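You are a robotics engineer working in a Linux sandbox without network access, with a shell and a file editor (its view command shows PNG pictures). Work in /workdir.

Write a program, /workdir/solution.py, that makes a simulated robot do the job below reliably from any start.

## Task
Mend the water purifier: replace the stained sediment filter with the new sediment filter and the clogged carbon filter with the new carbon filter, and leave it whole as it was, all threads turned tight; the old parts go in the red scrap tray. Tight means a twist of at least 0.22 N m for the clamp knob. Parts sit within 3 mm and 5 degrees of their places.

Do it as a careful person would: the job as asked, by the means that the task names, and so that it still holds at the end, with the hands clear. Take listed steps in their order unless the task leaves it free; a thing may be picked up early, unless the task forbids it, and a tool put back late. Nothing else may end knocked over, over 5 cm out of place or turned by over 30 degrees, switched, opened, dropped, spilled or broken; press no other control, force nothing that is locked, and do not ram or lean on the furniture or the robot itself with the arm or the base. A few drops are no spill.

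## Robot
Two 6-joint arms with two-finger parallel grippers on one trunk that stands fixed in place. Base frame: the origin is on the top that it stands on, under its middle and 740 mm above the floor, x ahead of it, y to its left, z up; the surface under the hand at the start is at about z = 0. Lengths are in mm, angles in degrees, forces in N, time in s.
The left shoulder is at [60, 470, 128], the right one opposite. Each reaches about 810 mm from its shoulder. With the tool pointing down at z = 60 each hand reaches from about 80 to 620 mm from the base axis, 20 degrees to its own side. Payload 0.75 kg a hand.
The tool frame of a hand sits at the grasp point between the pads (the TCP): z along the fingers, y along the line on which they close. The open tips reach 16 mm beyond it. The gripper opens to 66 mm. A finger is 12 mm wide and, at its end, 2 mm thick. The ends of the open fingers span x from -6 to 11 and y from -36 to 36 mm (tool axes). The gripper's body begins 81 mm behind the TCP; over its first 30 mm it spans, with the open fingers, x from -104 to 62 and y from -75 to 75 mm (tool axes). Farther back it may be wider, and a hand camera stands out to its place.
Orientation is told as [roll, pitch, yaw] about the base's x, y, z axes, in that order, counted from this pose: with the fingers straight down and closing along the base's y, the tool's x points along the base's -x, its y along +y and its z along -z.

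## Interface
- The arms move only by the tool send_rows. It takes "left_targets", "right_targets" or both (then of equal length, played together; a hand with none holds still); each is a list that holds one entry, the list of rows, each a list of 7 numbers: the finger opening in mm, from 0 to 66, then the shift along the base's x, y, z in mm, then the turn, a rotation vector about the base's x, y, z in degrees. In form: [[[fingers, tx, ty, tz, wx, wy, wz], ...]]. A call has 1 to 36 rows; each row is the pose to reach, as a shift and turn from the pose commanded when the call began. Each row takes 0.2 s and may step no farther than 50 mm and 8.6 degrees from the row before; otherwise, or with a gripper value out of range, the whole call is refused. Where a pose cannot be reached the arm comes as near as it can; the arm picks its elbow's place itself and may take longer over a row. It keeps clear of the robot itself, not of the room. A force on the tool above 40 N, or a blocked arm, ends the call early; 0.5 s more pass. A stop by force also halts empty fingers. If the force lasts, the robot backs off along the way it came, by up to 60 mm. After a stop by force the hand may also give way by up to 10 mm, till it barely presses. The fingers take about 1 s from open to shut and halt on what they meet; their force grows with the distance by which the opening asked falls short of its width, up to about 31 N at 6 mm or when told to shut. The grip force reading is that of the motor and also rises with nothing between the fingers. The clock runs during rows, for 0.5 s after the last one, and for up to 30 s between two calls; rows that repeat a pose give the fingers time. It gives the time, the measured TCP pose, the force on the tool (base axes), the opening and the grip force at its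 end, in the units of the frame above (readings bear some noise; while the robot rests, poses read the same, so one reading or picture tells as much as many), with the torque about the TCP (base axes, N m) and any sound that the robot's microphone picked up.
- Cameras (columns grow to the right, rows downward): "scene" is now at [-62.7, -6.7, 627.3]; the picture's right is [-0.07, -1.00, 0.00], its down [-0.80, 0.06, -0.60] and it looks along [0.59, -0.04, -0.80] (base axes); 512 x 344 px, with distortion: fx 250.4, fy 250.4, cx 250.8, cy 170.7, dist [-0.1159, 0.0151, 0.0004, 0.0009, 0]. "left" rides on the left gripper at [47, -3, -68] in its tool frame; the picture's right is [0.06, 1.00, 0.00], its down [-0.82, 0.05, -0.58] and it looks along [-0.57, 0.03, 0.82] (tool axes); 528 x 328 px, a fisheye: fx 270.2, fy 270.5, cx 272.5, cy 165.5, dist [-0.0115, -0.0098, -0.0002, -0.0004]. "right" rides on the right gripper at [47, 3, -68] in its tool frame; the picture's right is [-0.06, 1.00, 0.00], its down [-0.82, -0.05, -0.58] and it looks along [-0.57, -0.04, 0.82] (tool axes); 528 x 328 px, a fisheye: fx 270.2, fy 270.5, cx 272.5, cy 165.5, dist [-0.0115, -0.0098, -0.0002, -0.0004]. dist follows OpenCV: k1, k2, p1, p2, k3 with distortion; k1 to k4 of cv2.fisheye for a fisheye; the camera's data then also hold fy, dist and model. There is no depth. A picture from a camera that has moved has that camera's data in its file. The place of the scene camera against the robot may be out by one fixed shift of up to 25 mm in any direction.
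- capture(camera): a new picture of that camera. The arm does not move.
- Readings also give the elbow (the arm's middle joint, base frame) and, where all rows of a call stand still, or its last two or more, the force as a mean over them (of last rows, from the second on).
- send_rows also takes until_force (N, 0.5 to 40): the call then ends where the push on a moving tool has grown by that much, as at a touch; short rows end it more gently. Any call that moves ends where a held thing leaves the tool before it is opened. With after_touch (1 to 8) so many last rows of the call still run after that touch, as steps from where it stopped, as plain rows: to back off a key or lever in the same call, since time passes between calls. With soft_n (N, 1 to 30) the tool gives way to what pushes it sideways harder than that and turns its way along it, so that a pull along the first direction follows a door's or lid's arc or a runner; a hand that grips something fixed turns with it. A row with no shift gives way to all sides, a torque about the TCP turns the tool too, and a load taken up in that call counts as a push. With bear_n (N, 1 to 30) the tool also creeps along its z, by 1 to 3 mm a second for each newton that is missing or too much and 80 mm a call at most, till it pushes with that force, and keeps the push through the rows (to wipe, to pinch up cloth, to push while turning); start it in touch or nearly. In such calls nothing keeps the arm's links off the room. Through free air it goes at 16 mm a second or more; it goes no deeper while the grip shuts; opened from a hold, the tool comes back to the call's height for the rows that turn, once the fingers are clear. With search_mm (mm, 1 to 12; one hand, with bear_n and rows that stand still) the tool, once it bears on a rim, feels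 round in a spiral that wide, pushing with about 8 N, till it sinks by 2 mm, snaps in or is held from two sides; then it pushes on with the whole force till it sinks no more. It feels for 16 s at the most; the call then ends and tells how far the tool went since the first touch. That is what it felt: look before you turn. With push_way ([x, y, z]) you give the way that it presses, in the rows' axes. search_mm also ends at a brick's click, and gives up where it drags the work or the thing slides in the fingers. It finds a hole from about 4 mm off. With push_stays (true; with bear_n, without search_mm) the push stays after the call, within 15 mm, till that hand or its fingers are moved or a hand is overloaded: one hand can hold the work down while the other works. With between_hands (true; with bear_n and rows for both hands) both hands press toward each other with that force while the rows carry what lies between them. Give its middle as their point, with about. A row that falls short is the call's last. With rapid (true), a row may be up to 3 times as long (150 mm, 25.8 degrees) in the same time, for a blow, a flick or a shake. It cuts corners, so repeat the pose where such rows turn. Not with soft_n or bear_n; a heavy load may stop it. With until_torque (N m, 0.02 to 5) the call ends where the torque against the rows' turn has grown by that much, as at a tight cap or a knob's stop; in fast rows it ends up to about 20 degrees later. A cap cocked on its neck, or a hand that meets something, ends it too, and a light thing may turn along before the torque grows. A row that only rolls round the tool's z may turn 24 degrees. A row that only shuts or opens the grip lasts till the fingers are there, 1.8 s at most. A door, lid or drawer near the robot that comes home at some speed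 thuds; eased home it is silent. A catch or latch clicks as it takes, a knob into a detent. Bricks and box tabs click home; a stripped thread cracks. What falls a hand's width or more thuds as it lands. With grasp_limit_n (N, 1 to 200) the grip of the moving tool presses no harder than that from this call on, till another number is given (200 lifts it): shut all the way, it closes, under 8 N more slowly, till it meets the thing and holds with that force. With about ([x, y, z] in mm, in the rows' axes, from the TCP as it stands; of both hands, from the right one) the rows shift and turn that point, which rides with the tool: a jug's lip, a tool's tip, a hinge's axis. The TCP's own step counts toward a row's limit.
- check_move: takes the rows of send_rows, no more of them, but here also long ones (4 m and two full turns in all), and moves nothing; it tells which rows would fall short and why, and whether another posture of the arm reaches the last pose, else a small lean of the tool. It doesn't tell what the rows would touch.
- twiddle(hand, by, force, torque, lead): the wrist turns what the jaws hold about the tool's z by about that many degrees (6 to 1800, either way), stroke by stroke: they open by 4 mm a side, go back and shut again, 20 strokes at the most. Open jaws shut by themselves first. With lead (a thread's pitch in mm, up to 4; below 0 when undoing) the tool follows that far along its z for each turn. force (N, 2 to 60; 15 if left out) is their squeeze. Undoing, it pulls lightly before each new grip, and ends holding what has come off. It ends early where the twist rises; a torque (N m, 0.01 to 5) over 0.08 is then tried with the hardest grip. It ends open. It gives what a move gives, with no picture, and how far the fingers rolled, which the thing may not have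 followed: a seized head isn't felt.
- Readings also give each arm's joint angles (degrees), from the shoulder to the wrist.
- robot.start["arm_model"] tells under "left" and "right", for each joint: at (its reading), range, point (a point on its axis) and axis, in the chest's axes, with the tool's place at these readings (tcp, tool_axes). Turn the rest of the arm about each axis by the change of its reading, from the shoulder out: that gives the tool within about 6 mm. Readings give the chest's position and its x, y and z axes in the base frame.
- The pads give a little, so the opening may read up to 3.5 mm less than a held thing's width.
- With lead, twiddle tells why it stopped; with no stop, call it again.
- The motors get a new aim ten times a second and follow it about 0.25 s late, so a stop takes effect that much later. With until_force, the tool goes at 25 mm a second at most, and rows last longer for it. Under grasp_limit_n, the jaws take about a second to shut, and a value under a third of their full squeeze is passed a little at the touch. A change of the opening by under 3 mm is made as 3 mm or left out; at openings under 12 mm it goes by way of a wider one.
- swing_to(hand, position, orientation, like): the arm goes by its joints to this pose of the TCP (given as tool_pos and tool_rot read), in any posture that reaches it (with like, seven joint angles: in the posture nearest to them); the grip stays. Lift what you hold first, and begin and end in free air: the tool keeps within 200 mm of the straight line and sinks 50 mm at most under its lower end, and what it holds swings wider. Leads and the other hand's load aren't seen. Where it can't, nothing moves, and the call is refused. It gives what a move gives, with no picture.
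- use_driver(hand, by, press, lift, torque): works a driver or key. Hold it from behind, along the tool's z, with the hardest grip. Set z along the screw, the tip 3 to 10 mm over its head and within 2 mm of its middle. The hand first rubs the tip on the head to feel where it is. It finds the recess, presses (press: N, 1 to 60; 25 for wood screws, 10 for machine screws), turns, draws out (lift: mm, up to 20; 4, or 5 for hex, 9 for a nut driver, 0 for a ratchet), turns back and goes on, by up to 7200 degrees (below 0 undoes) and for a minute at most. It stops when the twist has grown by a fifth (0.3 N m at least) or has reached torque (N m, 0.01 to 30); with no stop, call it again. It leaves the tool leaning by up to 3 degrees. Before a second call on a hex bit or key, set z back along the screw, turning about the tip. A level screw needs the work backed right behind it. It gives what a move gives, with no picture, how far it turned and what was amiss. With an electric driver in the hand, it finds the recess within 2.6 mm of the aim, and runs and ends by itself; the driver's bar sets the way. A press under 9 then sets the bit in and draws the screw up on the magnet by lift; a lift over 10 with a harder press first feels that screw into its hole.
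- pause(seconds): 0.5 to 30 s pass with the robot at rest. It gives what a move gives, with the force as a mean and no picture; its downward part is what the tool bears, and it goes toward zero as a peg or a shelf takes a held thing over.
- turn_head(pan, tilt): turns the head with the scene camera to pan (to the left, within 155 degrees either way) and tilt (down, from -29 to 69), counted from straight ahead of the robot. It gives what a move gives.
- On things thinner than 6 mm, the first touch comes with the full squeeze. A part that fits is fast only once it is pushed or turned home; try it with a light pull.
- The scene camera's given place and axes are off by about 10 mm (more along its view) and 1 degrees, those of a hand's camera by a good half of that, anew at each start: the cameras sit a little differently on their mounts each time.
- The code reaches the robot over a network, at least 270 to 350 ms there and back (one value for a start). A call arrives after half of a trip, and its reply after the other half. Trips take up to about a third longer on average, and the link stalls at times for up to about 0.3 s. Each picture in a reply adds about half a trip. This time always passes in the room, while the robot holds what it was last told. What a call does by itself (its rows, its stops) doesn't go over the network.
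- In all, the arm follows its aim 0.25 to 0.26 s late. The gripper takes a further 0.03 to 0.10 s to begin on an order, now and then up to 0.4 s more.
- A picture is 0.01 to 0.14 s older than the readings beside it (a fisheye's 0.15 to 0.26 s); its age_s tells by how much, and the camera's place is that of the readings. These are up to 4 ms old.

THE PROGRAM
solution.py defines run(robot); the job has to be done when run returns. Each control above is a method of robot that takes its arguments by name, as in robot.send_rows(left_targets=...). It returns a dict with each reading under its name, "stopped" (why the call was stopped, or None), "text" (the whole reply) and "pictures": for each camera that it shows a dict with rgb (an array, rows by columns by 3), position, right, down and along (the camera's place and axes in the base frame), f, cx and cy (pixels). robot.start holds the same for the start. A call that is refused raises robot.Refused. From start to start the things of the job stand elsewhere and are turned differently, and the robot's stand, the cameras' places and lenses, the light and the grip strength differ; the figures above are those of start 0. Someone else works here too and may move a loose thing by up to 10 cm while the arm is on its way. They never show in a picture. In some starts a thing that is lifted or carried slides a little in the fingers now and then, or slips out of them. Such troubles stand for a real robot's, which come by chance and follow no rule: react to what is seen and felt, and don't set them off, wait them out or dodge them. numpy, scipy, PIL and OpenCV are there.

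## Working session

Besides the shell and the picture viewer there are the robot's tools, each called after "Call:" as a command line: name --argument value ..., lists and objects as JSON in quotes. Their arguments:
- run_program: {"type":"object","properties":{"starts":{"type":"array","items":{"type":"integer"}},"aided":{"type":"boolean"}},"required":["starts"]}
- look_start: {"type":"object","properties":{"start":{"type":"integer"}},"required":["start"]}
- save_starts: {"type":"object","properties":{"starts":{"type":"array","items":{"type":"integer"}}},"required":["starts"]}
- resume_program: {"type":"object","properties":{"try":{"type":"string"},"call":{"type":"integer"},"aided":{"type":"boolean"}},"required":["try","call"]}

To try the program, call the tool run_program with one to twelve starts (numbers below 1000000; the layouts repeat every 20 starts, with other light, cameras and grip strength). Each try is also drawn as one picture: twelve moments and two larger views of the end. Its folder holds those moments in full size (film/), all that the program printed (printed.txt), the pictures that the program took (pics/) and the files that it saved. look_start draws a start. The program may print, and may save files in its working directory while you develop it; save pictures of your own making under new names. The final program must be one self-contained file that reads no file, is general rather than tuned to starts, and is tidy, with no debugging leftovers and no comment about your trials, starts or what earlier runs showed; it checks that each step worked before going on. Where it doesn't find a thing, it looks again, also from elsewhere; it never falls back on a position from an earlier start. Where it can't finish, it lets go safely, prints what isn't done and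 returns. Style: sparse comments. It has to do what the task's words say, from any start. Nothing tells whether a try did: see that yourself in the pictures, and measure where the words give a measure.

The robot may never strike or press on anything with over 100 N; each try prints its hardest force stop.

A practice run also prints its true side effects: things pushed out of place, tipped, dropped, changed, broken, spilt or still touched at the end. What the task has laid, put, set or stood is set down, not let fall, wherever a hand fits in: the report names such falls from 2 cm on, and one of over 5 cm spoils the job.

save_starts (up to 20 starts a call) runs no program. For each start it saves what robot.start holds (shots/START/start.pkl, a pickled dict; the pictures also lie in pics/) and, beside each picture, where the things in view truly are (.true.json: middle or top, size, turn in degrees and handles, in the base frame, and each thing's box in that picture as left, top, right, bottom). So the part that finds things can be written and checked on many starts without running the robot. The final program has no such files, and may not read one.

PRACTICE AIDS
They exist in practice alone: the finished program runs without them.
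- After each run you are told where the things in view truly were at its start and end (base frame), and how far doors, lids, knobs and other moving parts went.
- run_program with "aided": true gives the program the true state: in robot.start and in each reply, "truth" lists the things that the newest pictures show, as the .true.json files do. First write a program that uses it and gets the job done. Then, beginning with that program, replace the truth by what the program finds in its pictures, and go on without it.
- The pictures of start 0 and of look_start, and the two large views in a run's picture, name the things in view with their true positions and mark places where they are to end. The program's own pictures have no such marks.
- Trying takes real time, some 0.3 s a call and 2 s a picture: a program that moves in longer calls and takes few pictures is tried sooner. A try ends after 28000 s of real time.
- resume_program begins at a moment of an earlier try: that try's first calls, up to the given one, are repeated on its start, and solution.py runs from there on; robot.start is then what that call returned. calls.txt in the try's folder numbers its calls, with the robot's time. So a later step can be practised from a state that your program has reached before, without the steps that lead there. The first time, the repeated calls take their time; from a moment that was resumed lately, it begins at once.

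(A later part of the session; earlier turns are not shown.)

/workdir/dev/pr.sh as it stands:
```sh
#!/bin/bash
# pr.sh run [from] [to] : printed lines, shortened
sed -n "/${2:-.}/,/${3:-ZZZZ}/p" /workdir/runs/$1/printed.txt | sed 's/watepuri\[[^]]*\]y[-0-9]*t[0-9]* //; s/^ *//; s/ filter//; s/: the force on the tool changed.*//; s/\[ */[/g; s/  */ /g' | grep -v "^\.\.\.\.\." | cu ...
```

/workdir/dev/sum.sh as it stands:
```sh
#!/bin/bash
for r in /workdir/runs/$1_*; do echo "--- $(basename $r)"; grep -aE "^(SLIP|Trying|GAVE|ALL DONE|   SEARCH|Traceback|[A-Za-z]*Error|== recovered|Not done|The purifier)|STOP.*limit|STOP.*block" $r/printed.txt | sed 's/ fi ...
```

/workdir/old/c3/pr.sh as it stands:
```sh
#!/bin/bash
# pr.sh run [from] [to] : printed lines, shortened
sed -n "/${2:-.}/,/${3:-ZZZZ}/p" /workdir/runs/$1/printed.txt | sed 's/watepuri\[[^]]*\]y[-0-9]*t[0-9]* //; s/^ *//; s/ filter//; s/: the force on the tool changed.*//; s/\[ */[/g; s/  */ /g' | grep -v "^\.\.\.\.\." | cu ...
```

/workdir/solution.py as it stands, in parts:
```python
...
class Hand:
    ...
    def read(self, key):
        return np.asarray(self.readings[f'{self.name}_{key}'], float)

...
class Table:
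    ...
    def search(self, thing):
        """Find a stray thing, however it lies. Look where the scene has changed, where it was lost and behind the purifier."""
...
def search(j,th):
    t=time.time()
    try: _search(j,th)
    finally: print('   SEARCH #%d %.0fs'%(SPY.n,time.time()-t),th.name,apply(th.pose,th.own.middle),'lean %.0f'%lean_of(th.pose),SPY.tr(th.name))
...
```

Call:
run_program --starts '[66,67,68,69]' --aided true

```text
start 66: the program ran to its end; ended at 998 s after 211 calls; force stops 0; side effects: none; picture: runs/061_start66/film.png
truly, at the start (base frame, mm): water purifier middle [252.0, -22.0, 83.0], turned -125.0 degrees; new sediment filter middle [385.0, 326.0, 54.0], turned -81.0 degrees; new carbon filter middle [397.0, 255.0, 54.0], turned -81.0 degrees; purifier cover middle [268.0, 1.0, 164.0], turned -125.0 degrees; stained sediment filter middle [258.0, 53.0, 76.0], turned -125.0 degrees; clogged carbon filter middle [215.0, -9.0, 76.0], turned -125.0 degrees; scrap top [330.0, -288.0, 4.0], turned -113.0 degrees; red scrap tray middle [330.0, -288.0, 15.0], turned -113.0 degrees; purple spares tray middle [391.0, 291.0, 7.0], turned -81.0 degrees; purifier leaflet middle [612.0, 96.0, 133.0], turned -88.0 degrees
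truly, at the end (base frame, mm): water purifier middle [252.0, -22.0, 83.0], turned -125.0 degrees; new sediment filter middle [385.0, 326.0, 54.0], turned -81.0 degrees; new carbon filter middle [397.0, 255.0, 54.0], turned -81.0 degrees; membrane filter middle [278.0, -52.0, 76.0], turned -125.0 degrees; filter head middle [268.0, 1.0, 136.0], turned -125.0 degrees; purifier cover middle [20.0, 233.0, 39.0], turned 180.0 degrees; clamp knob middle [243.0, -142.0, 11.0], turned 155.0 degrees; stained sediment filter middle [258.0, 53.0, 76.0], turned -125.0 degrees; clogged carbon filter middle [215.0, -9.0, 76.0], turned -125.0 degrees; scrap top [330.0, -288.0, 4.0], turned -113.0 degrees; red scrap tray middle [330.0, -288.0, 15.0], turned -113.0 degrees; purple spares tray middle [391.0, 291.0, 7.0], turned -81.0 degrees; blue shorts middle [511.0, 528.0, 34.0], its own corners (two of the hem, then the upper outer ends) [[521.0, 574.0, 1.0], [392.0, 565.0, 1.0], [393.0, 460.0, 6.0], [541.0, 435.0, 2.0]], the middle of its top edge [435.0, 508.0, 1.0], 18% lying open
............................................................................................................................................................................................................................................................................................................................................................................................................................................................................................................................................................................................................................................................................................................................................................................................................................................................................................................................................................................................................................................................................................................................................................................................................................................................................................................................................................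.......................................................................................................................................................................................................................................................................................................................................................................................................................................................................................................................................................................................................................................................................................................................................................................................................................................................................................................................................................................................................................................................................................................................................................................................................................................

start 67: the program ran to its end; ended at 532 s after 150 calls; force stops 0; side effects: none; picture: runs/061_start67/film.png
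truly, at the start (base frame, mm): water purifier middle [283.0, -64.0, 83.0], turned -55.0 degrees; new sediment filter middle [376.0, 289.0, 54.0], turned -86.0 degrees; new carbon filter middle [360.0, 218.0, 54.0], turned -52.0 degrees; mineral filter middle [276.0, 12.0, 76.0], turned -55.0 degrees; purifier cover middle [267.0, -41.0, 164.0], turned -55.0 degrees; stained sediment filter middle [214.0, -32.0, 76.0], turned -55.0 degrees; clogged carbon filter middle [258.0, -94.0, 76.0], turned -55.0 degrees; scrap top [375.0, -345.0, 4.0], turned -80.0 degrees; red scrap tray middle [375.0, -345.0, 15.0], turned -80.0 degrees; purple spares tray middle [379.0, 253.0, 7.0], turned -86.0 degrees; purifier leaflet middle [589.0, -97.0, 133.0], turned -87.0 degrees
truly, at the end (base frame, mm): water purifier middle [283.0, -64.0, 83.0], turned -55.0 degrees; new sediment filter middle [376.0, 289.0, 54.0], turned -86.0 degrees; new carbon filter middle [360.0, 218.0, 54.0], turned -52.0 degrees; membrane filter middle [320.0, -50.0, 76.0], turned -55.0 degrees; mineral filter middle [276.0, 12.0, 76.0], turned -55.0 degrees; filter head middle [267.0, -41.0, 136.0], turned -55.0 degrees; purifier cover middle [10.0, 215.0, 39.0], turned -93.0 degrees; clamp knob middle [219.0, -137.0, 11.0], turned 17.0 degrees; stained sediment filter middle [214.0, -32.0, 76.0], turned -55.0 degrees; clogged carbon filter middle [258.0, -94.0, 76.0], turned -55.0 degrees; scrap top [375.0, -345.0, 4.0], turned -80.0 degrees; red scrap tray middle [375.0, -345.0, 15.0], turned -80.0 degrees; purple spares tray middle [379.0, 253.0, 7.0], turned -86.0 degrees; blue shorts middle [511.0, 478.0, 34.0], its own corners (two of the hem, then the upper outer ends) [[521.0, 524.0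, 1.0], [392.0, 515.0, 1.0], [393.0, 410.0, 6.0], [541.0, 385.0, 2.0]], the middle of its top edge [435.0, 458.0, 1.0], 18% lying open; purifier leaflet middle [589.0, -97.0, 133.0], turned -87.0 degrees
....................................................................................................................................................................................................................................................................................................................................................................................................................................................................................................................................................................................................................................................................................................................................................................................................................................................................................................................................................................................................................................................................................................................................................................................................................................................................................................................................................................................................................................................................................................................................................................................................................................................................................................................................................................................................................................................................................................................................................................................................................................................................................................................................................................................................................................................................................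...............................................................................................................................................................................................................................................................................................................

start 68: the program ran to its end; ended at 1617 s after 365 calls; force stops 0; side effects: none; picture: runs/061_start68/film.png
truly, at the start (base frame, mm): water purifier middle [231.0, -2.0, 83.0], turned -42.0 degrees; new sediment filter middle [338.0, 330.0, 54.0], turned -77.0 degrees; new carbon filter middle [369.0, 257.0, 54.0], turned -73.0 degrees; membrane filter middle [265.0, 19.0, 76.0], turned -42.0 degrees; mineral filter middle [208.0, 70.0, 76.0], turned -42.0 degrees; purifier cover middle [211.0, 17.0, 164.0], turned -42.0 degrees; stained sediment filter middle [157.0, 14.0, 76.0], turned -42.0 degrees; scrap top [462.0, -217.0, 4.0], turned -91.0 degrees; purple spares tray middle [359.0, 292.0, 7.0], turned -73.0 degrees; red scrap tray middle [462.0, -217.0, 15.0], turned -91.0 degrees; purifier leaflet middle [609.0, 93.0, 133.0], turned -85.0 degrees
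truly, at the end (base frame, mm): water purifier middle [231.0, -2.0, 83.0], turned -42.0 degrees; new sediment filter middle [338.0, 330.0, 54.0], turned -77.0 degrees; new carbon filter middle [370.0, 257.0, 54.0], turned -73.0 degrees; membrane filter middle [265.0, 19.0, 76.0], turned -42.0 degrees; mineral filter middle [208.0, 70.0, 76.0], turned -42.0 degrees; filter head middle [211.0, 17.0, 136.0], turned -42.0 degrees; purifier cover middle [24.0, -232.0, 39.0], turned -73.0 degrees; clamp knob middle [302.0, 503.0, 11.0], turned 133.0 degrees; stained sediment filter middle [157.0, 14.0, 76.0], turned -42.0 degrees; clogged carbon filter middle [213.0, -37.0, 76.0], turned -42.0 degrees; scrap top [462.0, -217.0, 4.0], turned -91.0 degrees; purple spares tray middle [359.0, 292.0, 7.0], turned -73.0 degrees; blue shorts middle [511.0, 528.0, 34.0], its own corners (two of the hem, then the upper outer ends) [[521.0, 574.0, 1.0], [392.0, 565.0, 1.0], [393.0, 460.0, 6.0], [541.0, 435.0, 2.0]], the middle of its top edge [435.0, 508.0, 1.0], 18% lying open; red scrap tray middle [462.0, -217.0, 15.0], turned -91.0 degrees
..................................................................................................................................................................................................................................................................................................................................................................................................................................................................................................................................................................................................................................................................................................................................................................................................................................................................................................................................................................................................................................................................................................................................................................................................................................................................................................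.................................................................................................................................................................................................................................................................................................................................................................................................................................................................................................................................................................................................................................................................................................................................................................................................................................................................................................................................................................................................................................................................................................................................................................................................................................................................................................

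start 69: the program ran to its end; ended at 1143 s after 395 calls; force stops 0; side effects: none; picture: runs/061_start69/film.png
truly, at the start (base frame, mm): water purifier middle [289.0, -34.0, 83.0], turned -120.0 degrees; new sediment filter middle [358.0, 323.0, 54.0], turned -88.0 degrees; new carbon filter middle [361.0, 251.0, 54.0], turned -88.0 degrees; purifier cover middle [303.0, -10.0, 164.0], turned -120.0 degrees; stained sediment filter middle [289.0, 42.0, 76.0], turned -120.0 degrees; clogged carbon filter middle [251.0, -24.0, 76.0], turned -120.0 degrees; scrap top [428.0, -292.0, 4.0], turned -61.0 degrees; purple spares tray middle [360.0, 287.0, 7.0], turned -88.0 degrees; red scrap tray middle [428.0, -292.0, 15.0], turned -61.0 degrees; purifier leaflet middle [611.0, 97.0, 133.0], turned -91.0 degrees
truly, at the end (base frame, mm): water purifier middle [289.0, -34.0, 83.0], turned -120.0 degrees; new sediment filter middle [358.0, 323.0, 54.0], turned -88.0 degrees; new carbon filter middle [361.0, 251.0, 54.0], turned -88.0 degrees; membrane filter middle [316.0, -62.0, 76.0], turned -120.0 degrees; mineral filter middle [355.0, 3.0, 76.0], turned -120.0 degrees; filter head middle [303.0, -10.0, 136.0], turned -120.0 degrees; purifier cover middle [20.0, 231.0, 39.0], turned 180.0 degrees; clamp knob middle [182.0, 242.0, 11.0], turned -174.0 degrees; stained sediment filter middle [289.0, 42.0, 76.0], turned -120.0 degrees; clogged carbon filter middle [251.0, -24.0, 76.0], turned -120.0 degrees; scrap top [428.0, -292.0, 4.0], turned -61.0 degrees; purple spares tray middle [360.0, 287.0, 7.0], turned -88.0 degrees; red scrap tray middle [428.0, -292.0, 15.0], turned -61.0 degrees; blue shorts middle [511.0, 528.0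, 34.0], its own corners (two of the hem, then the upper outer ends) [[521.0, 574.0, 1.0], [392.0, 565.0, 1.0], [393.0, 461.0, 6.0], [541.0, 435.0, 2.0]], the middle of its top edge [435.0, 508.0, 1.0], 18% lying open
......................................................................................................................................................................................................................................................................................................................................................................................................................................................................................................................................................................................................................................................................................................................................................................................................................................................................................................................................................................................................................................................................................................................................................................................................................................................................................................................................................................................................................................................................................................................................................................................................................................................................................................................................................................................................................................................................................................................................................................................................................................................................................................................................................................................................................................................................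.............................................................................................................................................................................................................................................................................................................................
```

```bash
cd /workdir; dev/sum.sh 061
```

```text
--- 061_start66
SLIP 91 clamp knob at [235.2 -100. 145.9] t=238 w 0.0
 SEARCH #113 288s clamp knob [229.5 -74.2 18.2] lean 88 clamknob[252, -36, 145]y-176t0
Trying to unscrew the clamp knob: the right hand has no way to take the clamp knob.
 SEARCH #134 205s clamp knob [548.2 234.7 11.3] lean 4 clamknob[252, -36, 145]y-176t0
Trying to unscrew the clamp knob: the clamp knob is not where it was seen.
 SEARCH #163 196s clamp knob [559. 250.1 34.2] lean 90 clamknob[252, -36, 145]y-176t0
Trying to unscrew the clamp knob: the clamp knob is not where it was seen.
 SEARCH #185 154s clamp knob [259.8 -41.8 145.2] lean 1 clamknob[252, -36, 145]y-176t0
SLIP 199 clamp knob at [209.1 -162.4 135.6] t=952 stopped in row 8 (right hand): the held thing left the tool; w 0.0
 SEARCH #207 28s clamp knob [250.6 -146.3 11.7] lean 176 clamknob[243, -142, 11]y155t180
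Trying to unscrew the clamp knob: the right hand has no way to take the clamp knob.
GAVE UP
--- 061_start67
SLIP 98 clamp knob at [218.8 -206.8 136.1] t=252 w 0.0
 SEARCH #106 79s clamp knob [227.2 -142.6 10.8] lean 179 clamknob[219, -137, 11]y17t180
Trying to unscrew the clamp knob: the right hand has no way to take the clamp knob.
 SEARCH #116 64s clamp knob [227.7 -142.9 10.9] lean 179 clamknob[219, -137, 11]y17t180
Trying to unscrew the clamp knob: the right hand has no way to take the clamp knob.
 SEARCH #126 60s clamp knob [227.8 -142.6 10.8] lean 179 clamknob[219, -137, 11]y17t180
Trying to unscrew the clamp knob: the right hand has no way to take the clamp knob.
 SEARCH #136 53s clamp knob [227.1 -143.4 11. ] lean 178 clamknob[219, -137, 11]y17t180
Trying to unscrew the clamp knob: the right hand has no way to take the clamp knob.
 SEARCH #146 62s clamp knob [226.8 -143.5 11. ] lean 178 clamknob[219, -137, 11]y17t180
Trying to unscrew the clamp knob: the right hand has no way to take the clamp knob.
GAVE UP
--- 061_start68
SLIP 93 clamp knob at [197.2 146.7 145.9] t=244 w 0.0
 SEARCH #107 211s clamp knob [203. 67.6 144.2] lean 3 clamknob[205, 69, 145]y-93t0
== recovered 132, t=418
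ALL DONE 0 clamknob[194, 274, 11]y-110t0 [190.9 270.8 0. ]
SLIP 149 clamp knob at [206.4 97. 153. ] t=460 w 0.0
 SEARCH #157 36s clamp knob [284.3 180.1 11.1] lean 3 clamknob[287, 185, 11]y-36t0
== recovered 183, t=557
ALL DONE 1 clamknob[193, 271, 11]y28t0 [191.6 265.2 0. ]
SLIP 202 clamp knob at [204.2 107.2 152.1] t=605 w 0.0
 SEARCH #224 236s clamp knob [550.6 219.4 10.9] lean 2 clamknob[302, 503, 11]y133t180
Trying to knob: the clamp knob is not where it was seen.
 SEARCH #258 224s clamp knob [383.2 224.8 18.5] lean 85 clamknob[302, 503, 11]y133t180
Trying to knob: the left hand cannot make out the clamp knob.
 SEARCH #300 220s clamp knob [23.2 -38.8 18.1] lean 89 clamknob[302, 503, 11]y133t180
Trying to knob: the right hand has no way to take the clamp knob.
 SEARCH #333 238s clamp knob [-9.7 -39.1 18. ] lean 90 clamknob[302, 503, 11]y133t180
Trying to knob: the right hand has no way to take the clamp knob.
 SEARCH #359 168s clamp knob [30. 35.6 18.8] lean 95 clamknob[302, 503, 11]y133t180
Trying to knob: the left hand has no way to take the clamp knob.
GAVE UP
ALL DONE clamknob[302, 503, 11]y133t180 [50. -0.7 17.9]
--- 061_start69
SLIP 105 clamp knob at [254.8 -75.1 150. ] t=267 w 0.0
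 SEARCH #113 52s clamp knob [241.6 -174.2 11.1] lean 178 clamknob[258, -185, 11]y39t180
Trying to unscrew the clamp knob: the clamp knob is not where it was seen.
 SEARCH #151 83s clamp knob [199.1 -226.6 13.5] lean 170 
== recovered 195, t=543
ALL DONE 0 clamknob[178, 262, 11]y29t0 [180.7 260.4 0. ]
SLIP 210 clamp knob at [210.1 110. 145.8] t=579 w 0.0
 SEARCH #218 40s clamp knob [122.1 130.4 11. ] lean 178 clamknob[121, 133, 11]y-136t180
== recovered 258, t=725
ALL DONE 1 clamknob[215, -273, 11]y-113t0 [202.4 -271.2 0. ]
SLIP 274 clamp knob at [220.5 -203.5 84.1] t=761 w 0.0
 SEARCH #282 60s clamp knob [210.3 -257.2 11.5] lean 5 clamknob[226, -265, 11]y-108t0
Trying to knob: the clamp knob is not where it was seen.
 SEARCH #298 49s clamp knob [212.8 -256.3 13.6] lean 169 clamknob[226, -265, 11]y-108t0
== recovered 343, t=992
ALL DONE 2 clamknob[179, 261, 11]y139t180 [180.3 258.2 0. ]
SLIP 358 clamp knob at [205.6 149.2 130.3] t=1029 w 0.0
 SEARCH #366 44s clamp knob [184.4 186.7 10.9] lean 2 clamknob[182, 190, 11]y-168t0
== recovered 393, t=1136
ALL DONE clamknob[182, 242, 11]y-174t0 [184.5 239.9 0. ]
```

```bash
cd /workdir; python3 - <<'E'
import glob,re,pickle,collections
seen={}
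for r in sorted(glob.glob('runs/0[2-6]*')):
    try: t=open(r+'/printed.txt',errors='ignore').read()
    except: continue
    st=int(r.split('start')[1])
    sol=open(r+'/solution.py').read()
    if 'CALL0=' in sol: continue
    steps=re.findall(r'== s(\d+) done',t)
    real=[]
    for m in re.finditer(r'STOP (\d+) stopped in row \d+ \(\w+ hand\): the held thing left',t):
        pre=t[:m.start()]; s=re.findall(r'== s(\d+) done',pre)
        if 'DROP' in pre[-300:]: continue
        ins=re.search(r'SLIP \d+ ([a-z ]+) at',t[m.start():m.start()+400])
        real.append((int(s[-1])+1 if s else 0,ins[1] if ins else '?'))
    last=int(steps[-1]) if steps else -1
    if real or last>=2: print(r[5:],last,real) if real else None
    seen[st]=max(seen.get(st,(-1,0)),(last,len(real)))
print(len([s for s in seen if seen[s][0]>=11]),'starts run to the end;',sorted((s,v[0]) for s,v in seen.items() if v[0]<11))
E
```

```text
026_start3 6 [(7, '?')]
026_start4 1 [(2, '?')]
036_start20 7 [(8, 'new carbon filter')]
036_start23 0 [(1, 'cover')]
049_start44 -1 [(0, 'cover')]
049_start51 -1 [(0, 'cover')]
050_start55 1 [(2, 'clamp knob'), (2, 'clamp knob'), (2, 'clamp knob')]
050_start56 4 [(1, 'cover')]
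060_start102 12 [(8, 'new carbon filter')]
061_start66 1 [(2, 'clamp knob')]
15 starts run to the end; [(0, -1), (1, -1), (2, -1), (3, 6), (4, 1), (5, -1), (6, 0), (7, 10), (10, 8), (20, 7), (22, 8), (23, 0), (24, 2), (41, 0), (42, 1), (43, 1), (44, 0), (45, -1), (46, -1), (47, -1), (48, -1), (49, -1), (50, -1), (51, -1), (52, -1), (53, -1), (54, 4), (55, 1), (56, 4), (57, 4), (58, 6), (59, 4), (60, 4), (61, 8), (62, 9), (63, 10), (64, 9), (66, 1), (67, 1), (68, 2), (69, 2), (101, -1)]
```

```bash
cd /workdir; W=200 dev/pr.sh 061_start66 "SLIP 91" "SEARCH #113" | grep -E "hunt|SEARCH|SLIP"; W=200 dev/pr.sh 061_start66 "SEARCH #185" "SLIP 199" | cut -c1-150;  W=200 dev/pr.sh 061_start69 "SEARCH #113" "SEARCH #151" | cut -c1-170; python3 - <<'E'
import cv2,glob,numpy as np
fs=sorted(glob.glob('runs/061_start66/hunt_*.png'),key=lambda f:int(f.split('_')[-1][:-4]))[:6]; print(fs)
ims=[cv2.resize(cv2.imread(f),(512,330)) for f in fs]
while len(ims)<6: ims.append(ims[0]*0)
cv2.imwrite('v/m.png',np.vstack([np.hstack(ims[:3]),np.hstack(ims[3:])]))
E
```

```text
SLIP 91 clamp knob at [235.2 -100. 145.9] t=238 w 0.0
hunt #96 3s at [235. -100. 167.] 0.22/0.00 [246. -28. 169.] l4 | 0.19/0.00 [260. -30. 154.] l88 | 0.18/0.00 [248. -26. 172.] l88 clamknob[252, -36, 145]y-176t0
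hunt #96 5s at [235. -100. 167.] 0.47/0.00 [246. -28. 169.] l4 | 0.47/0.00 [251. -29. 161.] l5 | 0.43/0.00 [268. -31. 138.] l2 clamknob[252, -36, 145]y-176t0
hunt #98 44s at [246. -28. 180.] 0.62/0.09 [259. -40. 146.] l2 | 0.45/0.23 [562. 159. 7.] l0 | 0.57/0.10 [259. -39. 147.] l1 clamknob[252, -36, 145]y-176t0
hunt #100 35s at [235. -100. 155.] 0.64/0.23 [562. 159. 7.] l0 | 0.69/0.09 [259. -40. 146.] l2 | 0.56/0.20 [559. 161. 14.] l176 clamknob[252, -36, 145]y-176t0
hunt #104 48s at [562. 159. 18.] 0.69/0.09 [259. -40. 146.] l2 | 0.69/0.07 [258. -38. 142.] l1 | 0.66/0.10 [257. -41. 153.] l8 clamknob[252, -36, 145]y-176t0
hunt #109 68s at [403. -6. 0.] 0.68/0.09 [259. -40. 146.] l2 | 0.68/0.07 [258. -38. 142.] l1 | 0.41/0.33 [230. -74. 9.] l92 clamknob[252, -36, 145]y-176t0
hunt #113 30s at [230. -74. 27.] 0.66/0.33 [230. -74. 9.] l92 | 0.74/0.25 [228. -76. 4.] l89 | 0.68/0.23 [562. 159. 7.] l0 clamknob[252, -36, 145]y-176t0
SEARCH #113 288s clamp knob [229.5 -74.2 18.2] lean 88 clamknob[252, -36, 145]y-176t0
SEARCH #185 154s clamp knob [259.8 -41.8 145.2] lean 1 clamknob[252, -36, 145]y-176t0
choose left clamp knob cost 15 spin -22 lean 5 0.5s
choose left clamp knob cost 555 spin 83 lean 155 0.0s
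choose right clamp knob cost 12 spin -5 lean 1 0.5s
choose right clamp knob cost 534 spin -71 lean 155 0.0s
look #188 r clamp knob ok q0.84 c1.00 0.4s [258.8 -40. 147.4] l1 d [-1. 1.8 2.2 0.1 0.1 -7.5] clamknob[252, -36, 145]y-176t0
choose right clamp knob cost 12 spin 2 lean 1 0.4s
look #190 r clamp knob ok q0.72 c1.00 0.5s [260.5 -39.1 145.5] l4 d [2. 0.7 -1.8 -2.5 -2.1 4.7] clamknob[252, -36, 145]y-176t0
look #193 r clamp knob ok q0.71 c1.00 0.5s [260.6 -37.6 143.1] l1 d [-0. 2.3 -2.2 3.4 0.5 -4.8] clamknob[252, -36, 145]y-176t0
look #196 r clamp knob ok q0.62 c1.00 0.2s [260.4 -38. 144.3] l3 d [-0.6 -0.8 1.2 -2. 2.2 -1.8] clamknob[252, -36, 145]y-176t0
close_in #196 t944 right [262.4 -35.5 154. ] z [0.7 -0.2 -57.3] q6 -1.9 F [1.1 1.6 -1.3] Tz -0.01 w 53.7
seize #197 t946 right [262.6 -34.9 154.2] z [0.8 -0. -57.3] q6 -2.0 F [1.8 4.1 0.2] Tz 0.04 w 32.4
lift #198 t948 right [262.2 -35.3 180.4] z [0.7 -0.4 -57.3] q6 -2.0 F [-1.1 -1.7 -3.7] Tz 0.02 w 32.4
STOP 199 stopped in row 8 (right hand): the held thing left the tool; the commanded pose is now the measured one
SOUND 199 ['heard: thud']
SLIP 199 clamp knob at [209.1 -162.4 135.6] t=952 stopped in row 8 (right hand): the held thing left the tool; w 0.0
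SEARCH #113 52s clamp knob [241.6 -174.2 11.1] lean 178 clamknob[258, -185, 11]y39t180
choose left clamp knob cost 1299 spin 34 lean 138 0.9s
choose left clamp knob cost 128 spin -18 lean 22 0.1s
choose right clamp knob cost 1204 spin -51 lean 140 1.1s
choose right clamp knob cost 41 spin 42 lean 26 0.1s
look #117 r clamp knob ok q0.78 c0.85 0.9s [241.7 -173.3 12.2] l175 d [0.4 -0.4 -1. 3. -1.6 0. ] clamknob[258, -185, 11]y39t180
choose right clamp knob cost 40 spin 42 lean 25 0.1s
look #119 r clamp knob ok q0.68 c0.70 0.9s [239.9 -177.1 11.2] l178 d [-2.5 3.3 0.7 -3.3 4. -0. ] clamknob[258, -185, 11]y39t180
look #122 r clamp knob ok q0.63 c0.87 1.3s [239.7 -175.3 11.3] l177 d [-0.3 -1.8 -0. 0.2 0.1 -0. ] clamknob[258, -185, 11]y39t180
look #124 r clamp knob ok q0.64 c0.91 1.0s [239.4 -176.9 10.6] l180 d [0.1 1.4 0.6 -1.5 -1.9 3.7] clamknob[258, -185, 11]y39t180
look #126 r clamp knob ok q0.54 c0.80 0.4s [239. -178.6 10.7] l179 d [-0.2 1.8 -0.1 0.3 0. 1.4] clamknob[258, -185, 11]y39t180
close_in #126 t336 right [239.3 -179. 21.8] z [1.1 20. -53.7] q6 -49.1 F [-0.4 -0.1 -0.8] Tz 0.00 w 53.7
seize #127 t339 right [239.7 -179. 21.9] z [1.3 19.9 -53.7] q6 -49.1 F [0.4 0.3 0.1] Tz 0.01 w 34.6
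lift #128 t341 right [237.7 -182.3 40.2] z [0.9 19.3 -54. ] q6 -46.3 F [-0.1 -0.4 -4.8] Tz 0.07 w 34.6
carry #129 t347 right [270.3 -7.1 327.9] z [12.1 56. -0.1] q6 -53.1 F [-2.5 -6.2 -2.2] Tz -0.03 w 34.6
look #131 l clamp knob ok q0.59 c0.97 1.0s [280.3 35.9 350.8] l88 d [-22.9 -14.9 30.1 1.9 -1.9 -14.8] clamknob[289, -3, 348]y10t86
look #133 l clamp knob FAIL q0.45 c1.00 1.0s [280.3 35.9 350.8] l88 d [0. -0. 0. 0. -0. -0.] clamknob[289, -3, 348]y10t86
Trying to unscrew the clamp knob: the clamp knob is not where it was seen.
== trouble done at call 133, t=354
lift #137 t366 right [271.6 -1.7 348. ] z [11.8 56.1 -0.9] q6 -43.9 F [0.4 -0.7 -4.2] Tz 0.09 w 34.6
carry #138 t372 right [186. -234.2 74.5] z [8.7 19.2 -53.3] q6 0.8 F [0.6 -0.2 2.8] Tz -0.08 w 34.6
inspect #139 clamp knob ok [-0.9 -0.1 -1.3] axis [18.5 0.7] at [186.3 -234. 76. ] y-29.0 clamknob[205, -241, 63]y16t179
bear 3.0 #141 t378 right [189.3 -229.1 22.5] z [9.5 16. -54.2] q6 11.4 F [1.9 0.8 5.2] Tz 0.01 w 34.6
bear 2.9 #142 t380 right [189.5 -228.7 22.4] z [9.5 16.1 -54.2] q6 11.6 F [0.6 0.1 6.1] Tz 0.02 w 34.6
look #145 r clamp knob ok q0.51 c0.80 0.9s [189.6 -229.8 11.5] l5 d [0.7 -0.4 -20. 5.3 -0.5 -0. ] 
hunt #148 6s at [190. -230. 24.] 0.53/0.00 [200. -222. 8.] l1 | 0.48/0.00 [197. -219. 20.] l85 | 0.48/0.00 [201. -223. 9.] l180 
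hunt #148 11s at [190. -230. 24.] 1.07/0.00 [201. -223. 5.] l1 | 1.07/0.00 [200. -222. 8.] l1 | 0.97/0.00 [196. -218. 21.] l84 
hunt #151 59s at [201. -223. 16.] 1.69/0.62 [199. -227. 2.] l10 | 1.60/0.54 [198. -230. 7.] l3 | 1.60/0.53 [198. -230. 7.] l4 
SEARCH #151 83s clamp knob [199.1 -226.6 13.5] lean 170 
['runs/061_start66/hunt_96.png', 'runs/061_start66/hunt_98.png', 'runs/061_start66/hunt_100.png', 'runs/061_start66/hunt_104.png', 'runs/061_start66/hunt_109.png', 'runs/061_start66/hunt_113.png']
```

View /workdir/v/m.png

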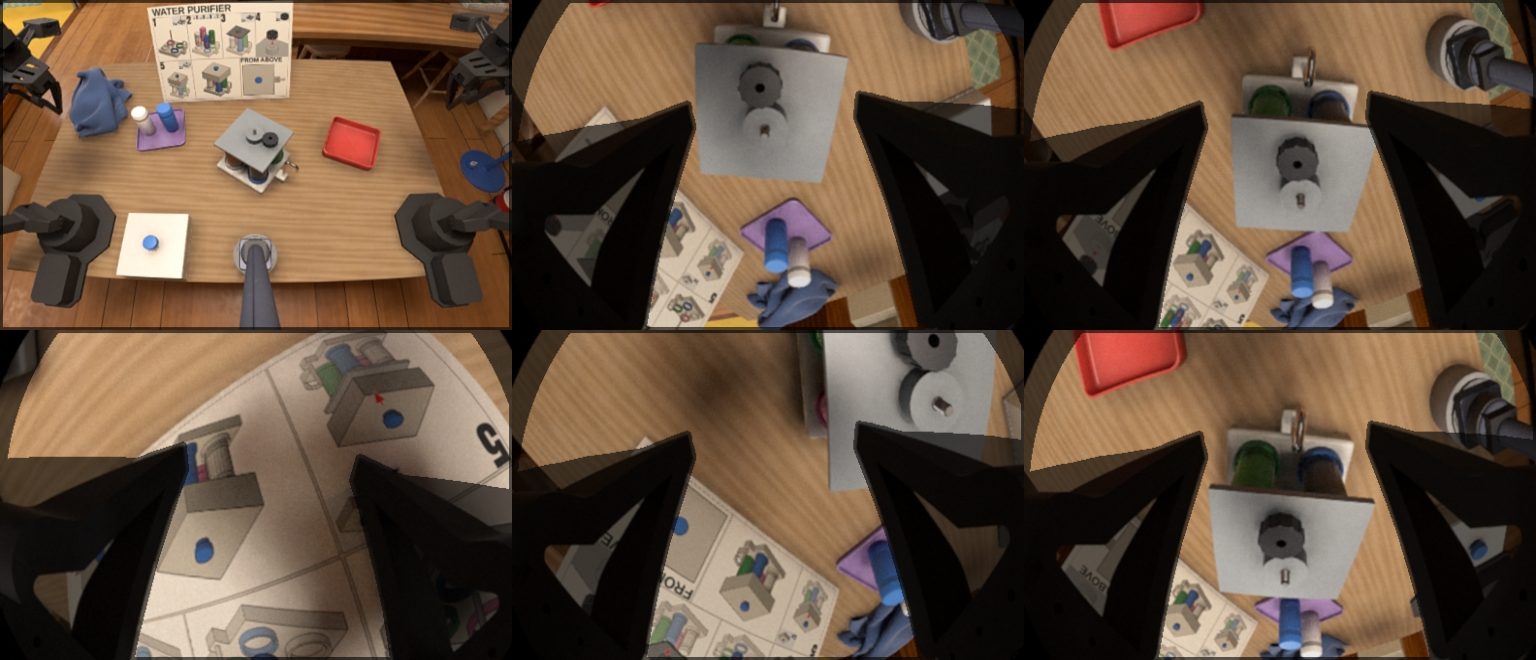

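```bash
cd /workdir; W=170 dev/pr.sh 061_start69 "SLIP 274" "SEARCH #298" | grep -v choose| cut -c1-170; cat dev/ov.py | head -20; python3 dev/ov.py 3 1 061_start69:131,133,286,288,291
```

```text
SLIP 274 clamp knob at [220.5 -203.5 84.1] t=761 w 0.0
Trying to knob: the clamp knob slipped out of the fingers.
== trouble done at call 274, t=761
hunt #279 5s at [221. -204. 105.] 0.57/0.00 [216. -250. 9.] l1 | 0.42/0.00 [215. -249. 16.] l85 | 0.42/0.00 [216. -246. 19.] l90 clamknob[226, -265, 11]y-108t0
hunt #279 9s at [221. -204. 105.] 1.14/0.00 [216. -250. 9.] l1 | 1.14/0.00 [217. -251. 7.] l2 | 0.87/0.00 [215. -249. 16.] l85 clamknob[226, -265, 11]y-108t0
hunt #282 39s at [216. -250. 20.] 1.67/0.56 [210. -257. 9.] l5 | 1.69/0.54 [210. -258. 10.] l4 | 1.68/0.54 [210. -257. 10.] l5 clamknob[226, -265, 11]y-108t0
SEARCH #282 60s clamp knob [210.3 -257.2 11.5] lean 5 clamknob[226, -265, 11]y-108t0
look #286 r clamp knob ok q0.77 c0.86 0.5s [210.9 -255.5 12.6] l12 d [0.6 3.2 1.1 7.7 -0. -7.7] clamknob[226, -265, 11]y-108t0
look #288 r clamp knob ok q0.60 c1.00 0.4s [209.8 -253.7 13.1] l15 d [-1.6 2.2 0. 2.7 1.3 4.9] clamknob[226, -265, 11]y-108t0
look #290 r clamp knob FAIL q0.29 c0.92 0.5s [209.8 -253.7 13.1] l15 d [0. 0. 0. -0. -0. 0.] clamknob[226, -265, 11]y-108t0
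Trying to knob: the clamp knob is not where it was seen.
== trouble done at call 290, t=830
hunt #295 3s at [210. -254. 28.] 0.57/0.00 [217. -251. 6.] l1 | 0.44/0.00 [213. -248. 14.] l93 | 0.42/0.00 [216. -246. 20.] l91 clamknob[226, -265, 11]y-108t0
hunt #295 6s at [210. -254. 28.] 1.13/0.00 [217. -251. 6.] l1 | 1.13/0.00 [218. -252. 5.] l2 | 0.85/0.00 [213. -248. 14.] l93 clamknob[226, -265, 11]y-108t0
hunt #298 34s at [217. -251. 17.] 1.75/0.66 [213. -256. 6.] l11 | 1.66/0.53 [210. -257. 9.] l5 | 1.66/0.52 [210. -257. 9.] l6 clamknob[226, -265, 11]y-108t0
SEARCH #298 49s clamp knob [212.8 -256.3 13.6] lean 169 clamknob[226, -265, 11]y-108t0
# ov.py cols scale run:call ...
exec(open('/workdir/dev/tools.py').read())
ims=[];C={}
for a in sys.argv[3:]:
    r,ns=a.split(':')
    F=C.setdefault(r,None) or fits(r); C[r]=F
    for n in ns.split(','):
        p,m,cam,g,args,o=F[int(n)][-1]
        im=draw(canvas(p,float(sys.argv[2]),.55),p,m,o[0]); cv2.putText(im,f'{r[4:]} #{n} q{o[1]:.2f} c{o[2]:.2f}',(5,15),0,.5,(0,255,255),1); ims.append(im)
sheet(ims,int(sys.argv[1]))Traceback (most recent call last):
  File "/workdir/dev/ov.py", line 8, in <module>
    p,m,cam,g,args,o=F[int(n)][-1]
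                     ~^^^^^^^^
KeyError: 291
```

View /workdir/v/m.png

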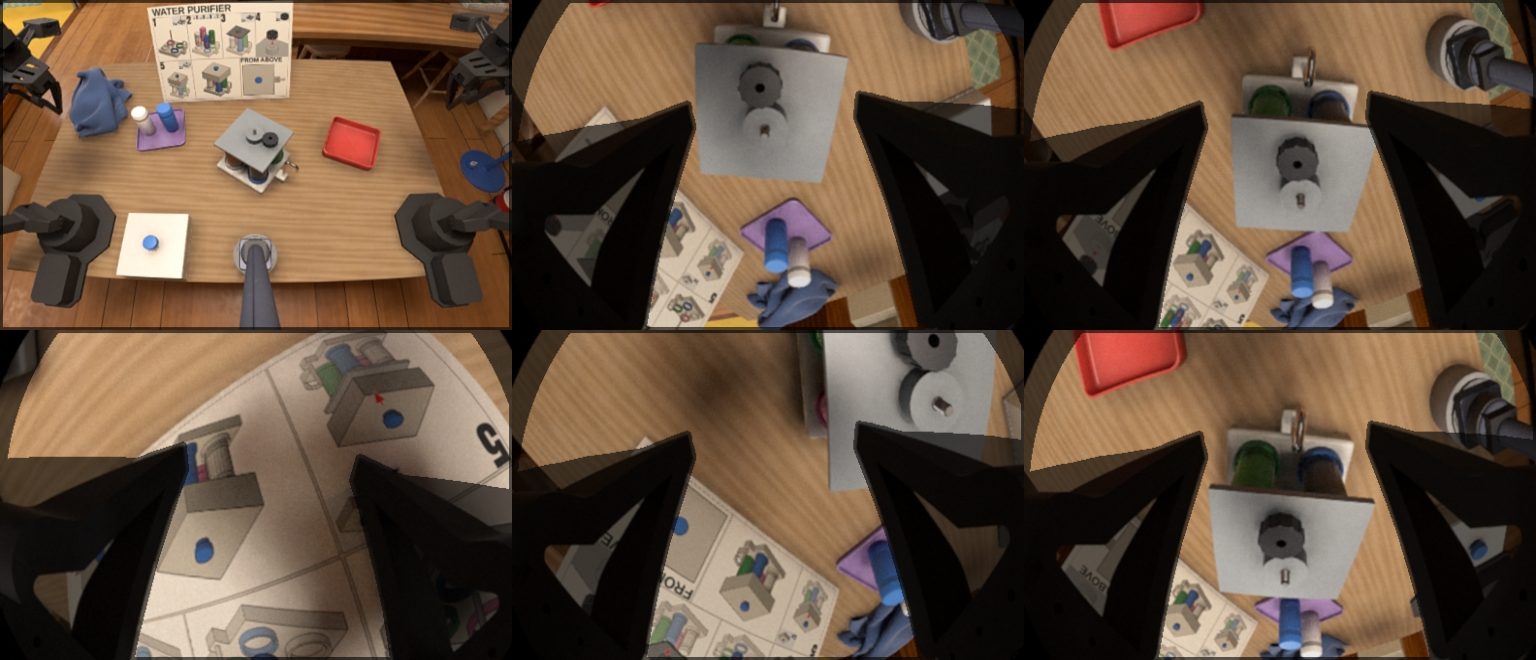

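```bash
cd /workdir; python3 dev/ov.py 3 1 061_start69:131,133,286,288,290 && python3 - <<'E'
import cv2,numpy as np
m=cv2.imread('v/m.png'); h=cv2.imread('runs/061_start69/hunt_298.png'); m[-328:,-528:]=(255*(h/255)**.55); cv2.imwrite('v/m.png',m)
E
```

```text
(no output)
```

View /workdir/v/m.png

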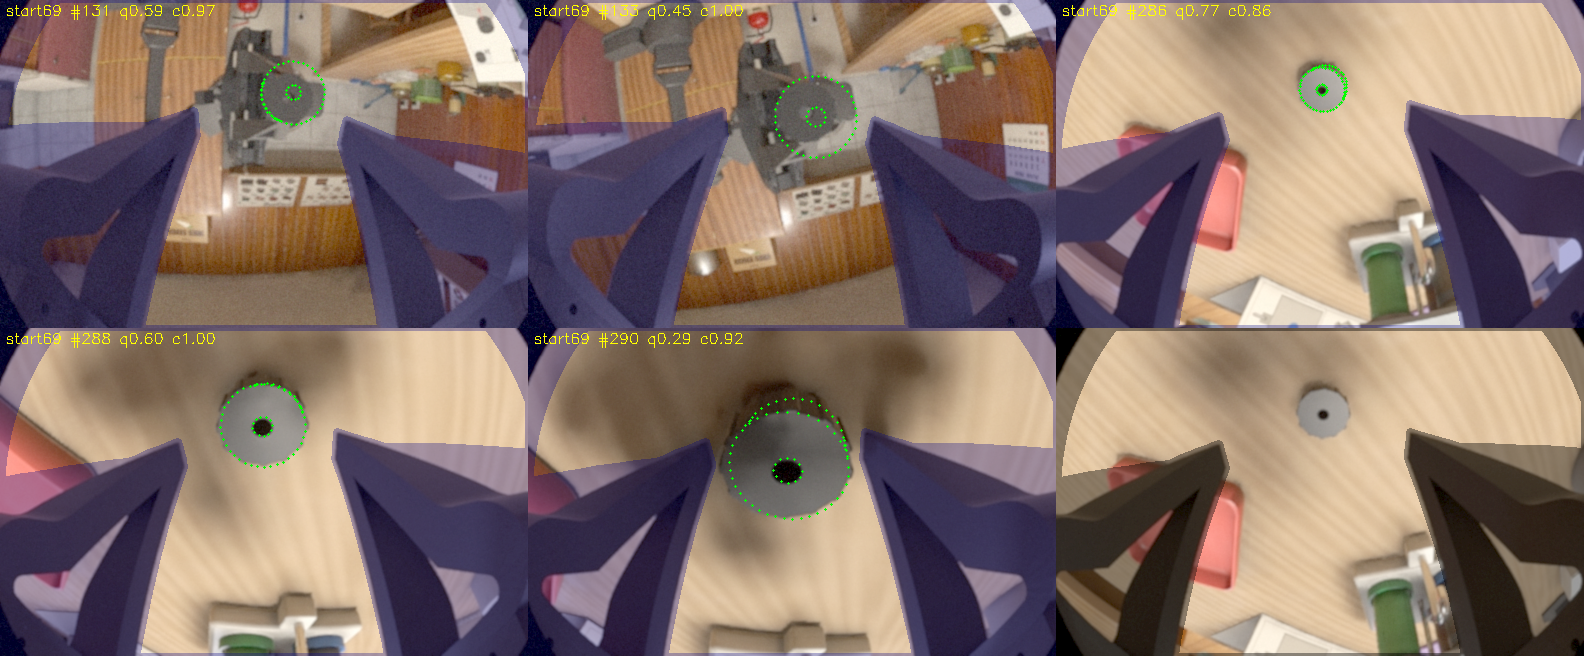

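```bash
cd /workdir; W=150 dev/pr.sh 059_start63 "SEARCH #277" "recovered done at call 392" | grep -E "look|Trying" | head -24; grep -ahE "look #.*FAIL.* l[0-9]+ d " runs/05[4-9]*/printed.txt runs/061*/printed.txt | awk '{print $4,$5,$(NF>8?0:0)}' | grep -oE "(clamp|stained|clogged|new|cover|filter head).*FAIL q[0-9.]+ c[0-9.]+" | awk '{print $1,$(NF-1),$NF}' | sort | paste -sd';'
```

```text
look #282 r clogged carbon ok q0.80 c0.67 0.7s [167.8 14.1 22.4] l90 d [-1.7 -5.5 14.2 0.5 -0.5 0. ] clogcarb[160, 20, 22]y-86t90
look #284 r clogged carbon ok q0.51 c1.00 0.5s [177. 14.5 23.5] l89 d [-0.7 0.3 9.3 0.1 -0.4 0. ] clogcarb[160, 20, 22]y-86t90
look #287 r clogged carbon FAIL q0.48 c0.80 1.1s [177. 14.5 23.5] l89 d [0. -0. -0. -0. 0. 0.] clogcarb[160, 20, 22]y-86t90
Trying to scrap the clogged carbon: the clogged carbon filter is not where it was seen.
look #300 r clogged carbon ok q0.78 c0.67 1.3s [167.4 14.3 22.2] l90 d [-1.7 -5.8 13.7 0.3 -0.3 -0. ] clogcarb[160, 20, 22]y-86t90
look #302 r clogged carbon ok q0.55 c0.88 0.7s [156.3 14.4 24.2] l90 d [-1.9 0.5 -11.2 0.2 -0.1 -0. ] clogcarb[160, 20, 22]y-86t90
look #305 r clogged carbon ok q0.65 c0.84 0.8s [166.3 14. 23.8] l89 d [1. -0.5 10. 0.1 -0.6 -0. ] clogcarb[160, 20, 22]y-86t90
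look #307 r clogged carbon FAIL q0.44 c1.00 1.8s [166.3 14. 23.8] l89 d [0. 0. 0. -0. 0. -0.] clogcarb[160, 20, 22]y-86t90
Trying to scrap the clogged carbon: the clogged carbon filter is not where it was seen.
look #320 r clogged carbon ok q0.76 c0.67 0.7s [167.7 14.5 22.3] l90 d [-1.5 -5.3 13.9 0.6 -0.7 -0. ] clogcarb[160, 20, 22]y-86t90
look #322 r clogged carbon ok q0.59 c0.89 0.8s [156. 14.6 24.6] l90 d [-3. 0.1 -11.6 -0.1 0.7 0. ] clogcarb[160, 20, 22]y-86t90
look #325 r clogged carbon ok q0.54 c1.00 0.8s [176.3 14.2 24.1] l90 d [0.8 -0.3 20.3 0.3 -0.5 0. ] clogcarb[160, 20, 22]y-86t90
look #328 r clogged carbon ok q0.78 c0.58 0.7s [165.3 15.1 24.6] l90 d [-1. 0.8 -11. -0.2 0.6 -0. ] clogcarb[160, 20, 22]y-86t90
look #331 r clogged carbon ok q0.54 c0.78 0.7s [176.5 14.5 23.9] l90 d [0.8 -0.6 11.2 0. -0.2 0. ] clogcarb[160, 20, 22]y-86t90
look #337 r clogged carbon FAIL q0.43 c0.88 0.2s [176.5 14.5 23.9] l90 d [0. -0. 0. 0. -0. 0.] clogcarb[160, 20, 22]y-86t90
Trying to scrap the clogged carbon: the clogged carbon filter is not where it was seen.
look #350 r clogged carbon ok q0.78 c0.68 0.6s [167.7 14.1 22.4] l90 d [-1.5 -5.7 13.8 0.4 -0.4 -0. ] clogcarb[160, 20, 22]y-86t90
look #352 r clogged carbon ok q0.55 c0.97 0.5s [156.9 14.4 23.4] l89 d [-0.4 0.7 -10.9 0.3 -0.8 1.2] clogcarb[160, 20, 22]y-86t90
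look #354 r clogged carbon ok q0.68 c0.81 1.0s [166.3 14.1 23.9] l89 d [-0.4 -0.5 9.4 -0.1 0.1 -1.4] clogcarb[160, 20, 22]y-86t90
look #357 r clogged carbon ok q0.59 c1.00 1.7s [155.8 14.6 24.1] l89 d [-0.7 0.8 -10.4 0.2 0.4 0. ] clogcarb[160, 20, 22]y-86t90
look #360 r clogged carbon ok q0.66 c0.83 0.7s [166.4 14.2 24.2] l89 d [0.2 -0.6 10.5 -0.1 -0.2 -1.4] clogcarb[160, 20, 22]y-86t90
look #366 r clogged carbon ok q0.69 c1.00 0.2s [166. 15. 23.6] l89 d [0.6 0.7 -0.3 -0.1 -0.2 1.3] clogcarb[160, 20, 22]y-86t90
look #371 l clogged carbon ok q0.86 c0.85 3.1s [262.1 23.3 337.1] l58 d [4.1 -2.1 9.7 -3.2 0.6 -11.3] clogcarb[259, 20, 337]y47t122
look #373 l clogged carbon ok q0.86 c0.78 0.9s [262.5 23.5 336.4] l58 d [1. -0.7 -0.2 -0.3 -0.3 -2.3] clogcarb[259, 19, 338]y47t122
clamp q0.19 c0.63;clamp q0.26 c0.78;clamp q0.29 c0.92;clamp q0.35 c0.98;clamp q0.37 c0.99;clamp q0.43 c1.00;clamp q0.45 c0.83;clamp q0.45 c1.00;clamp q0.45 c1.00;clamp q0.48 c0.75;clamp q0.49 c0.97;clamp q0.49 c1.00;clogged q0.14 c0.50;clogged q0.22 c0.50;clogged q0.24 c0.57;clogged q0.27 c0.42;clogged q0.40 c0.95;clogged q0.42 c0.96;clogged q0.43 c0.88;clogged q0.43 c0.94;clogged q0.44 c0.99;clogged q0.44 c1.00;clogged q0.44 c1.00;clogged q0.45 c0.99;clogged q0.46 c0.88;clogged q0.48 c0.80;clogged q0.49 c1.00;filter q0.33 c0.72;stained q0.31 c1.00
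```

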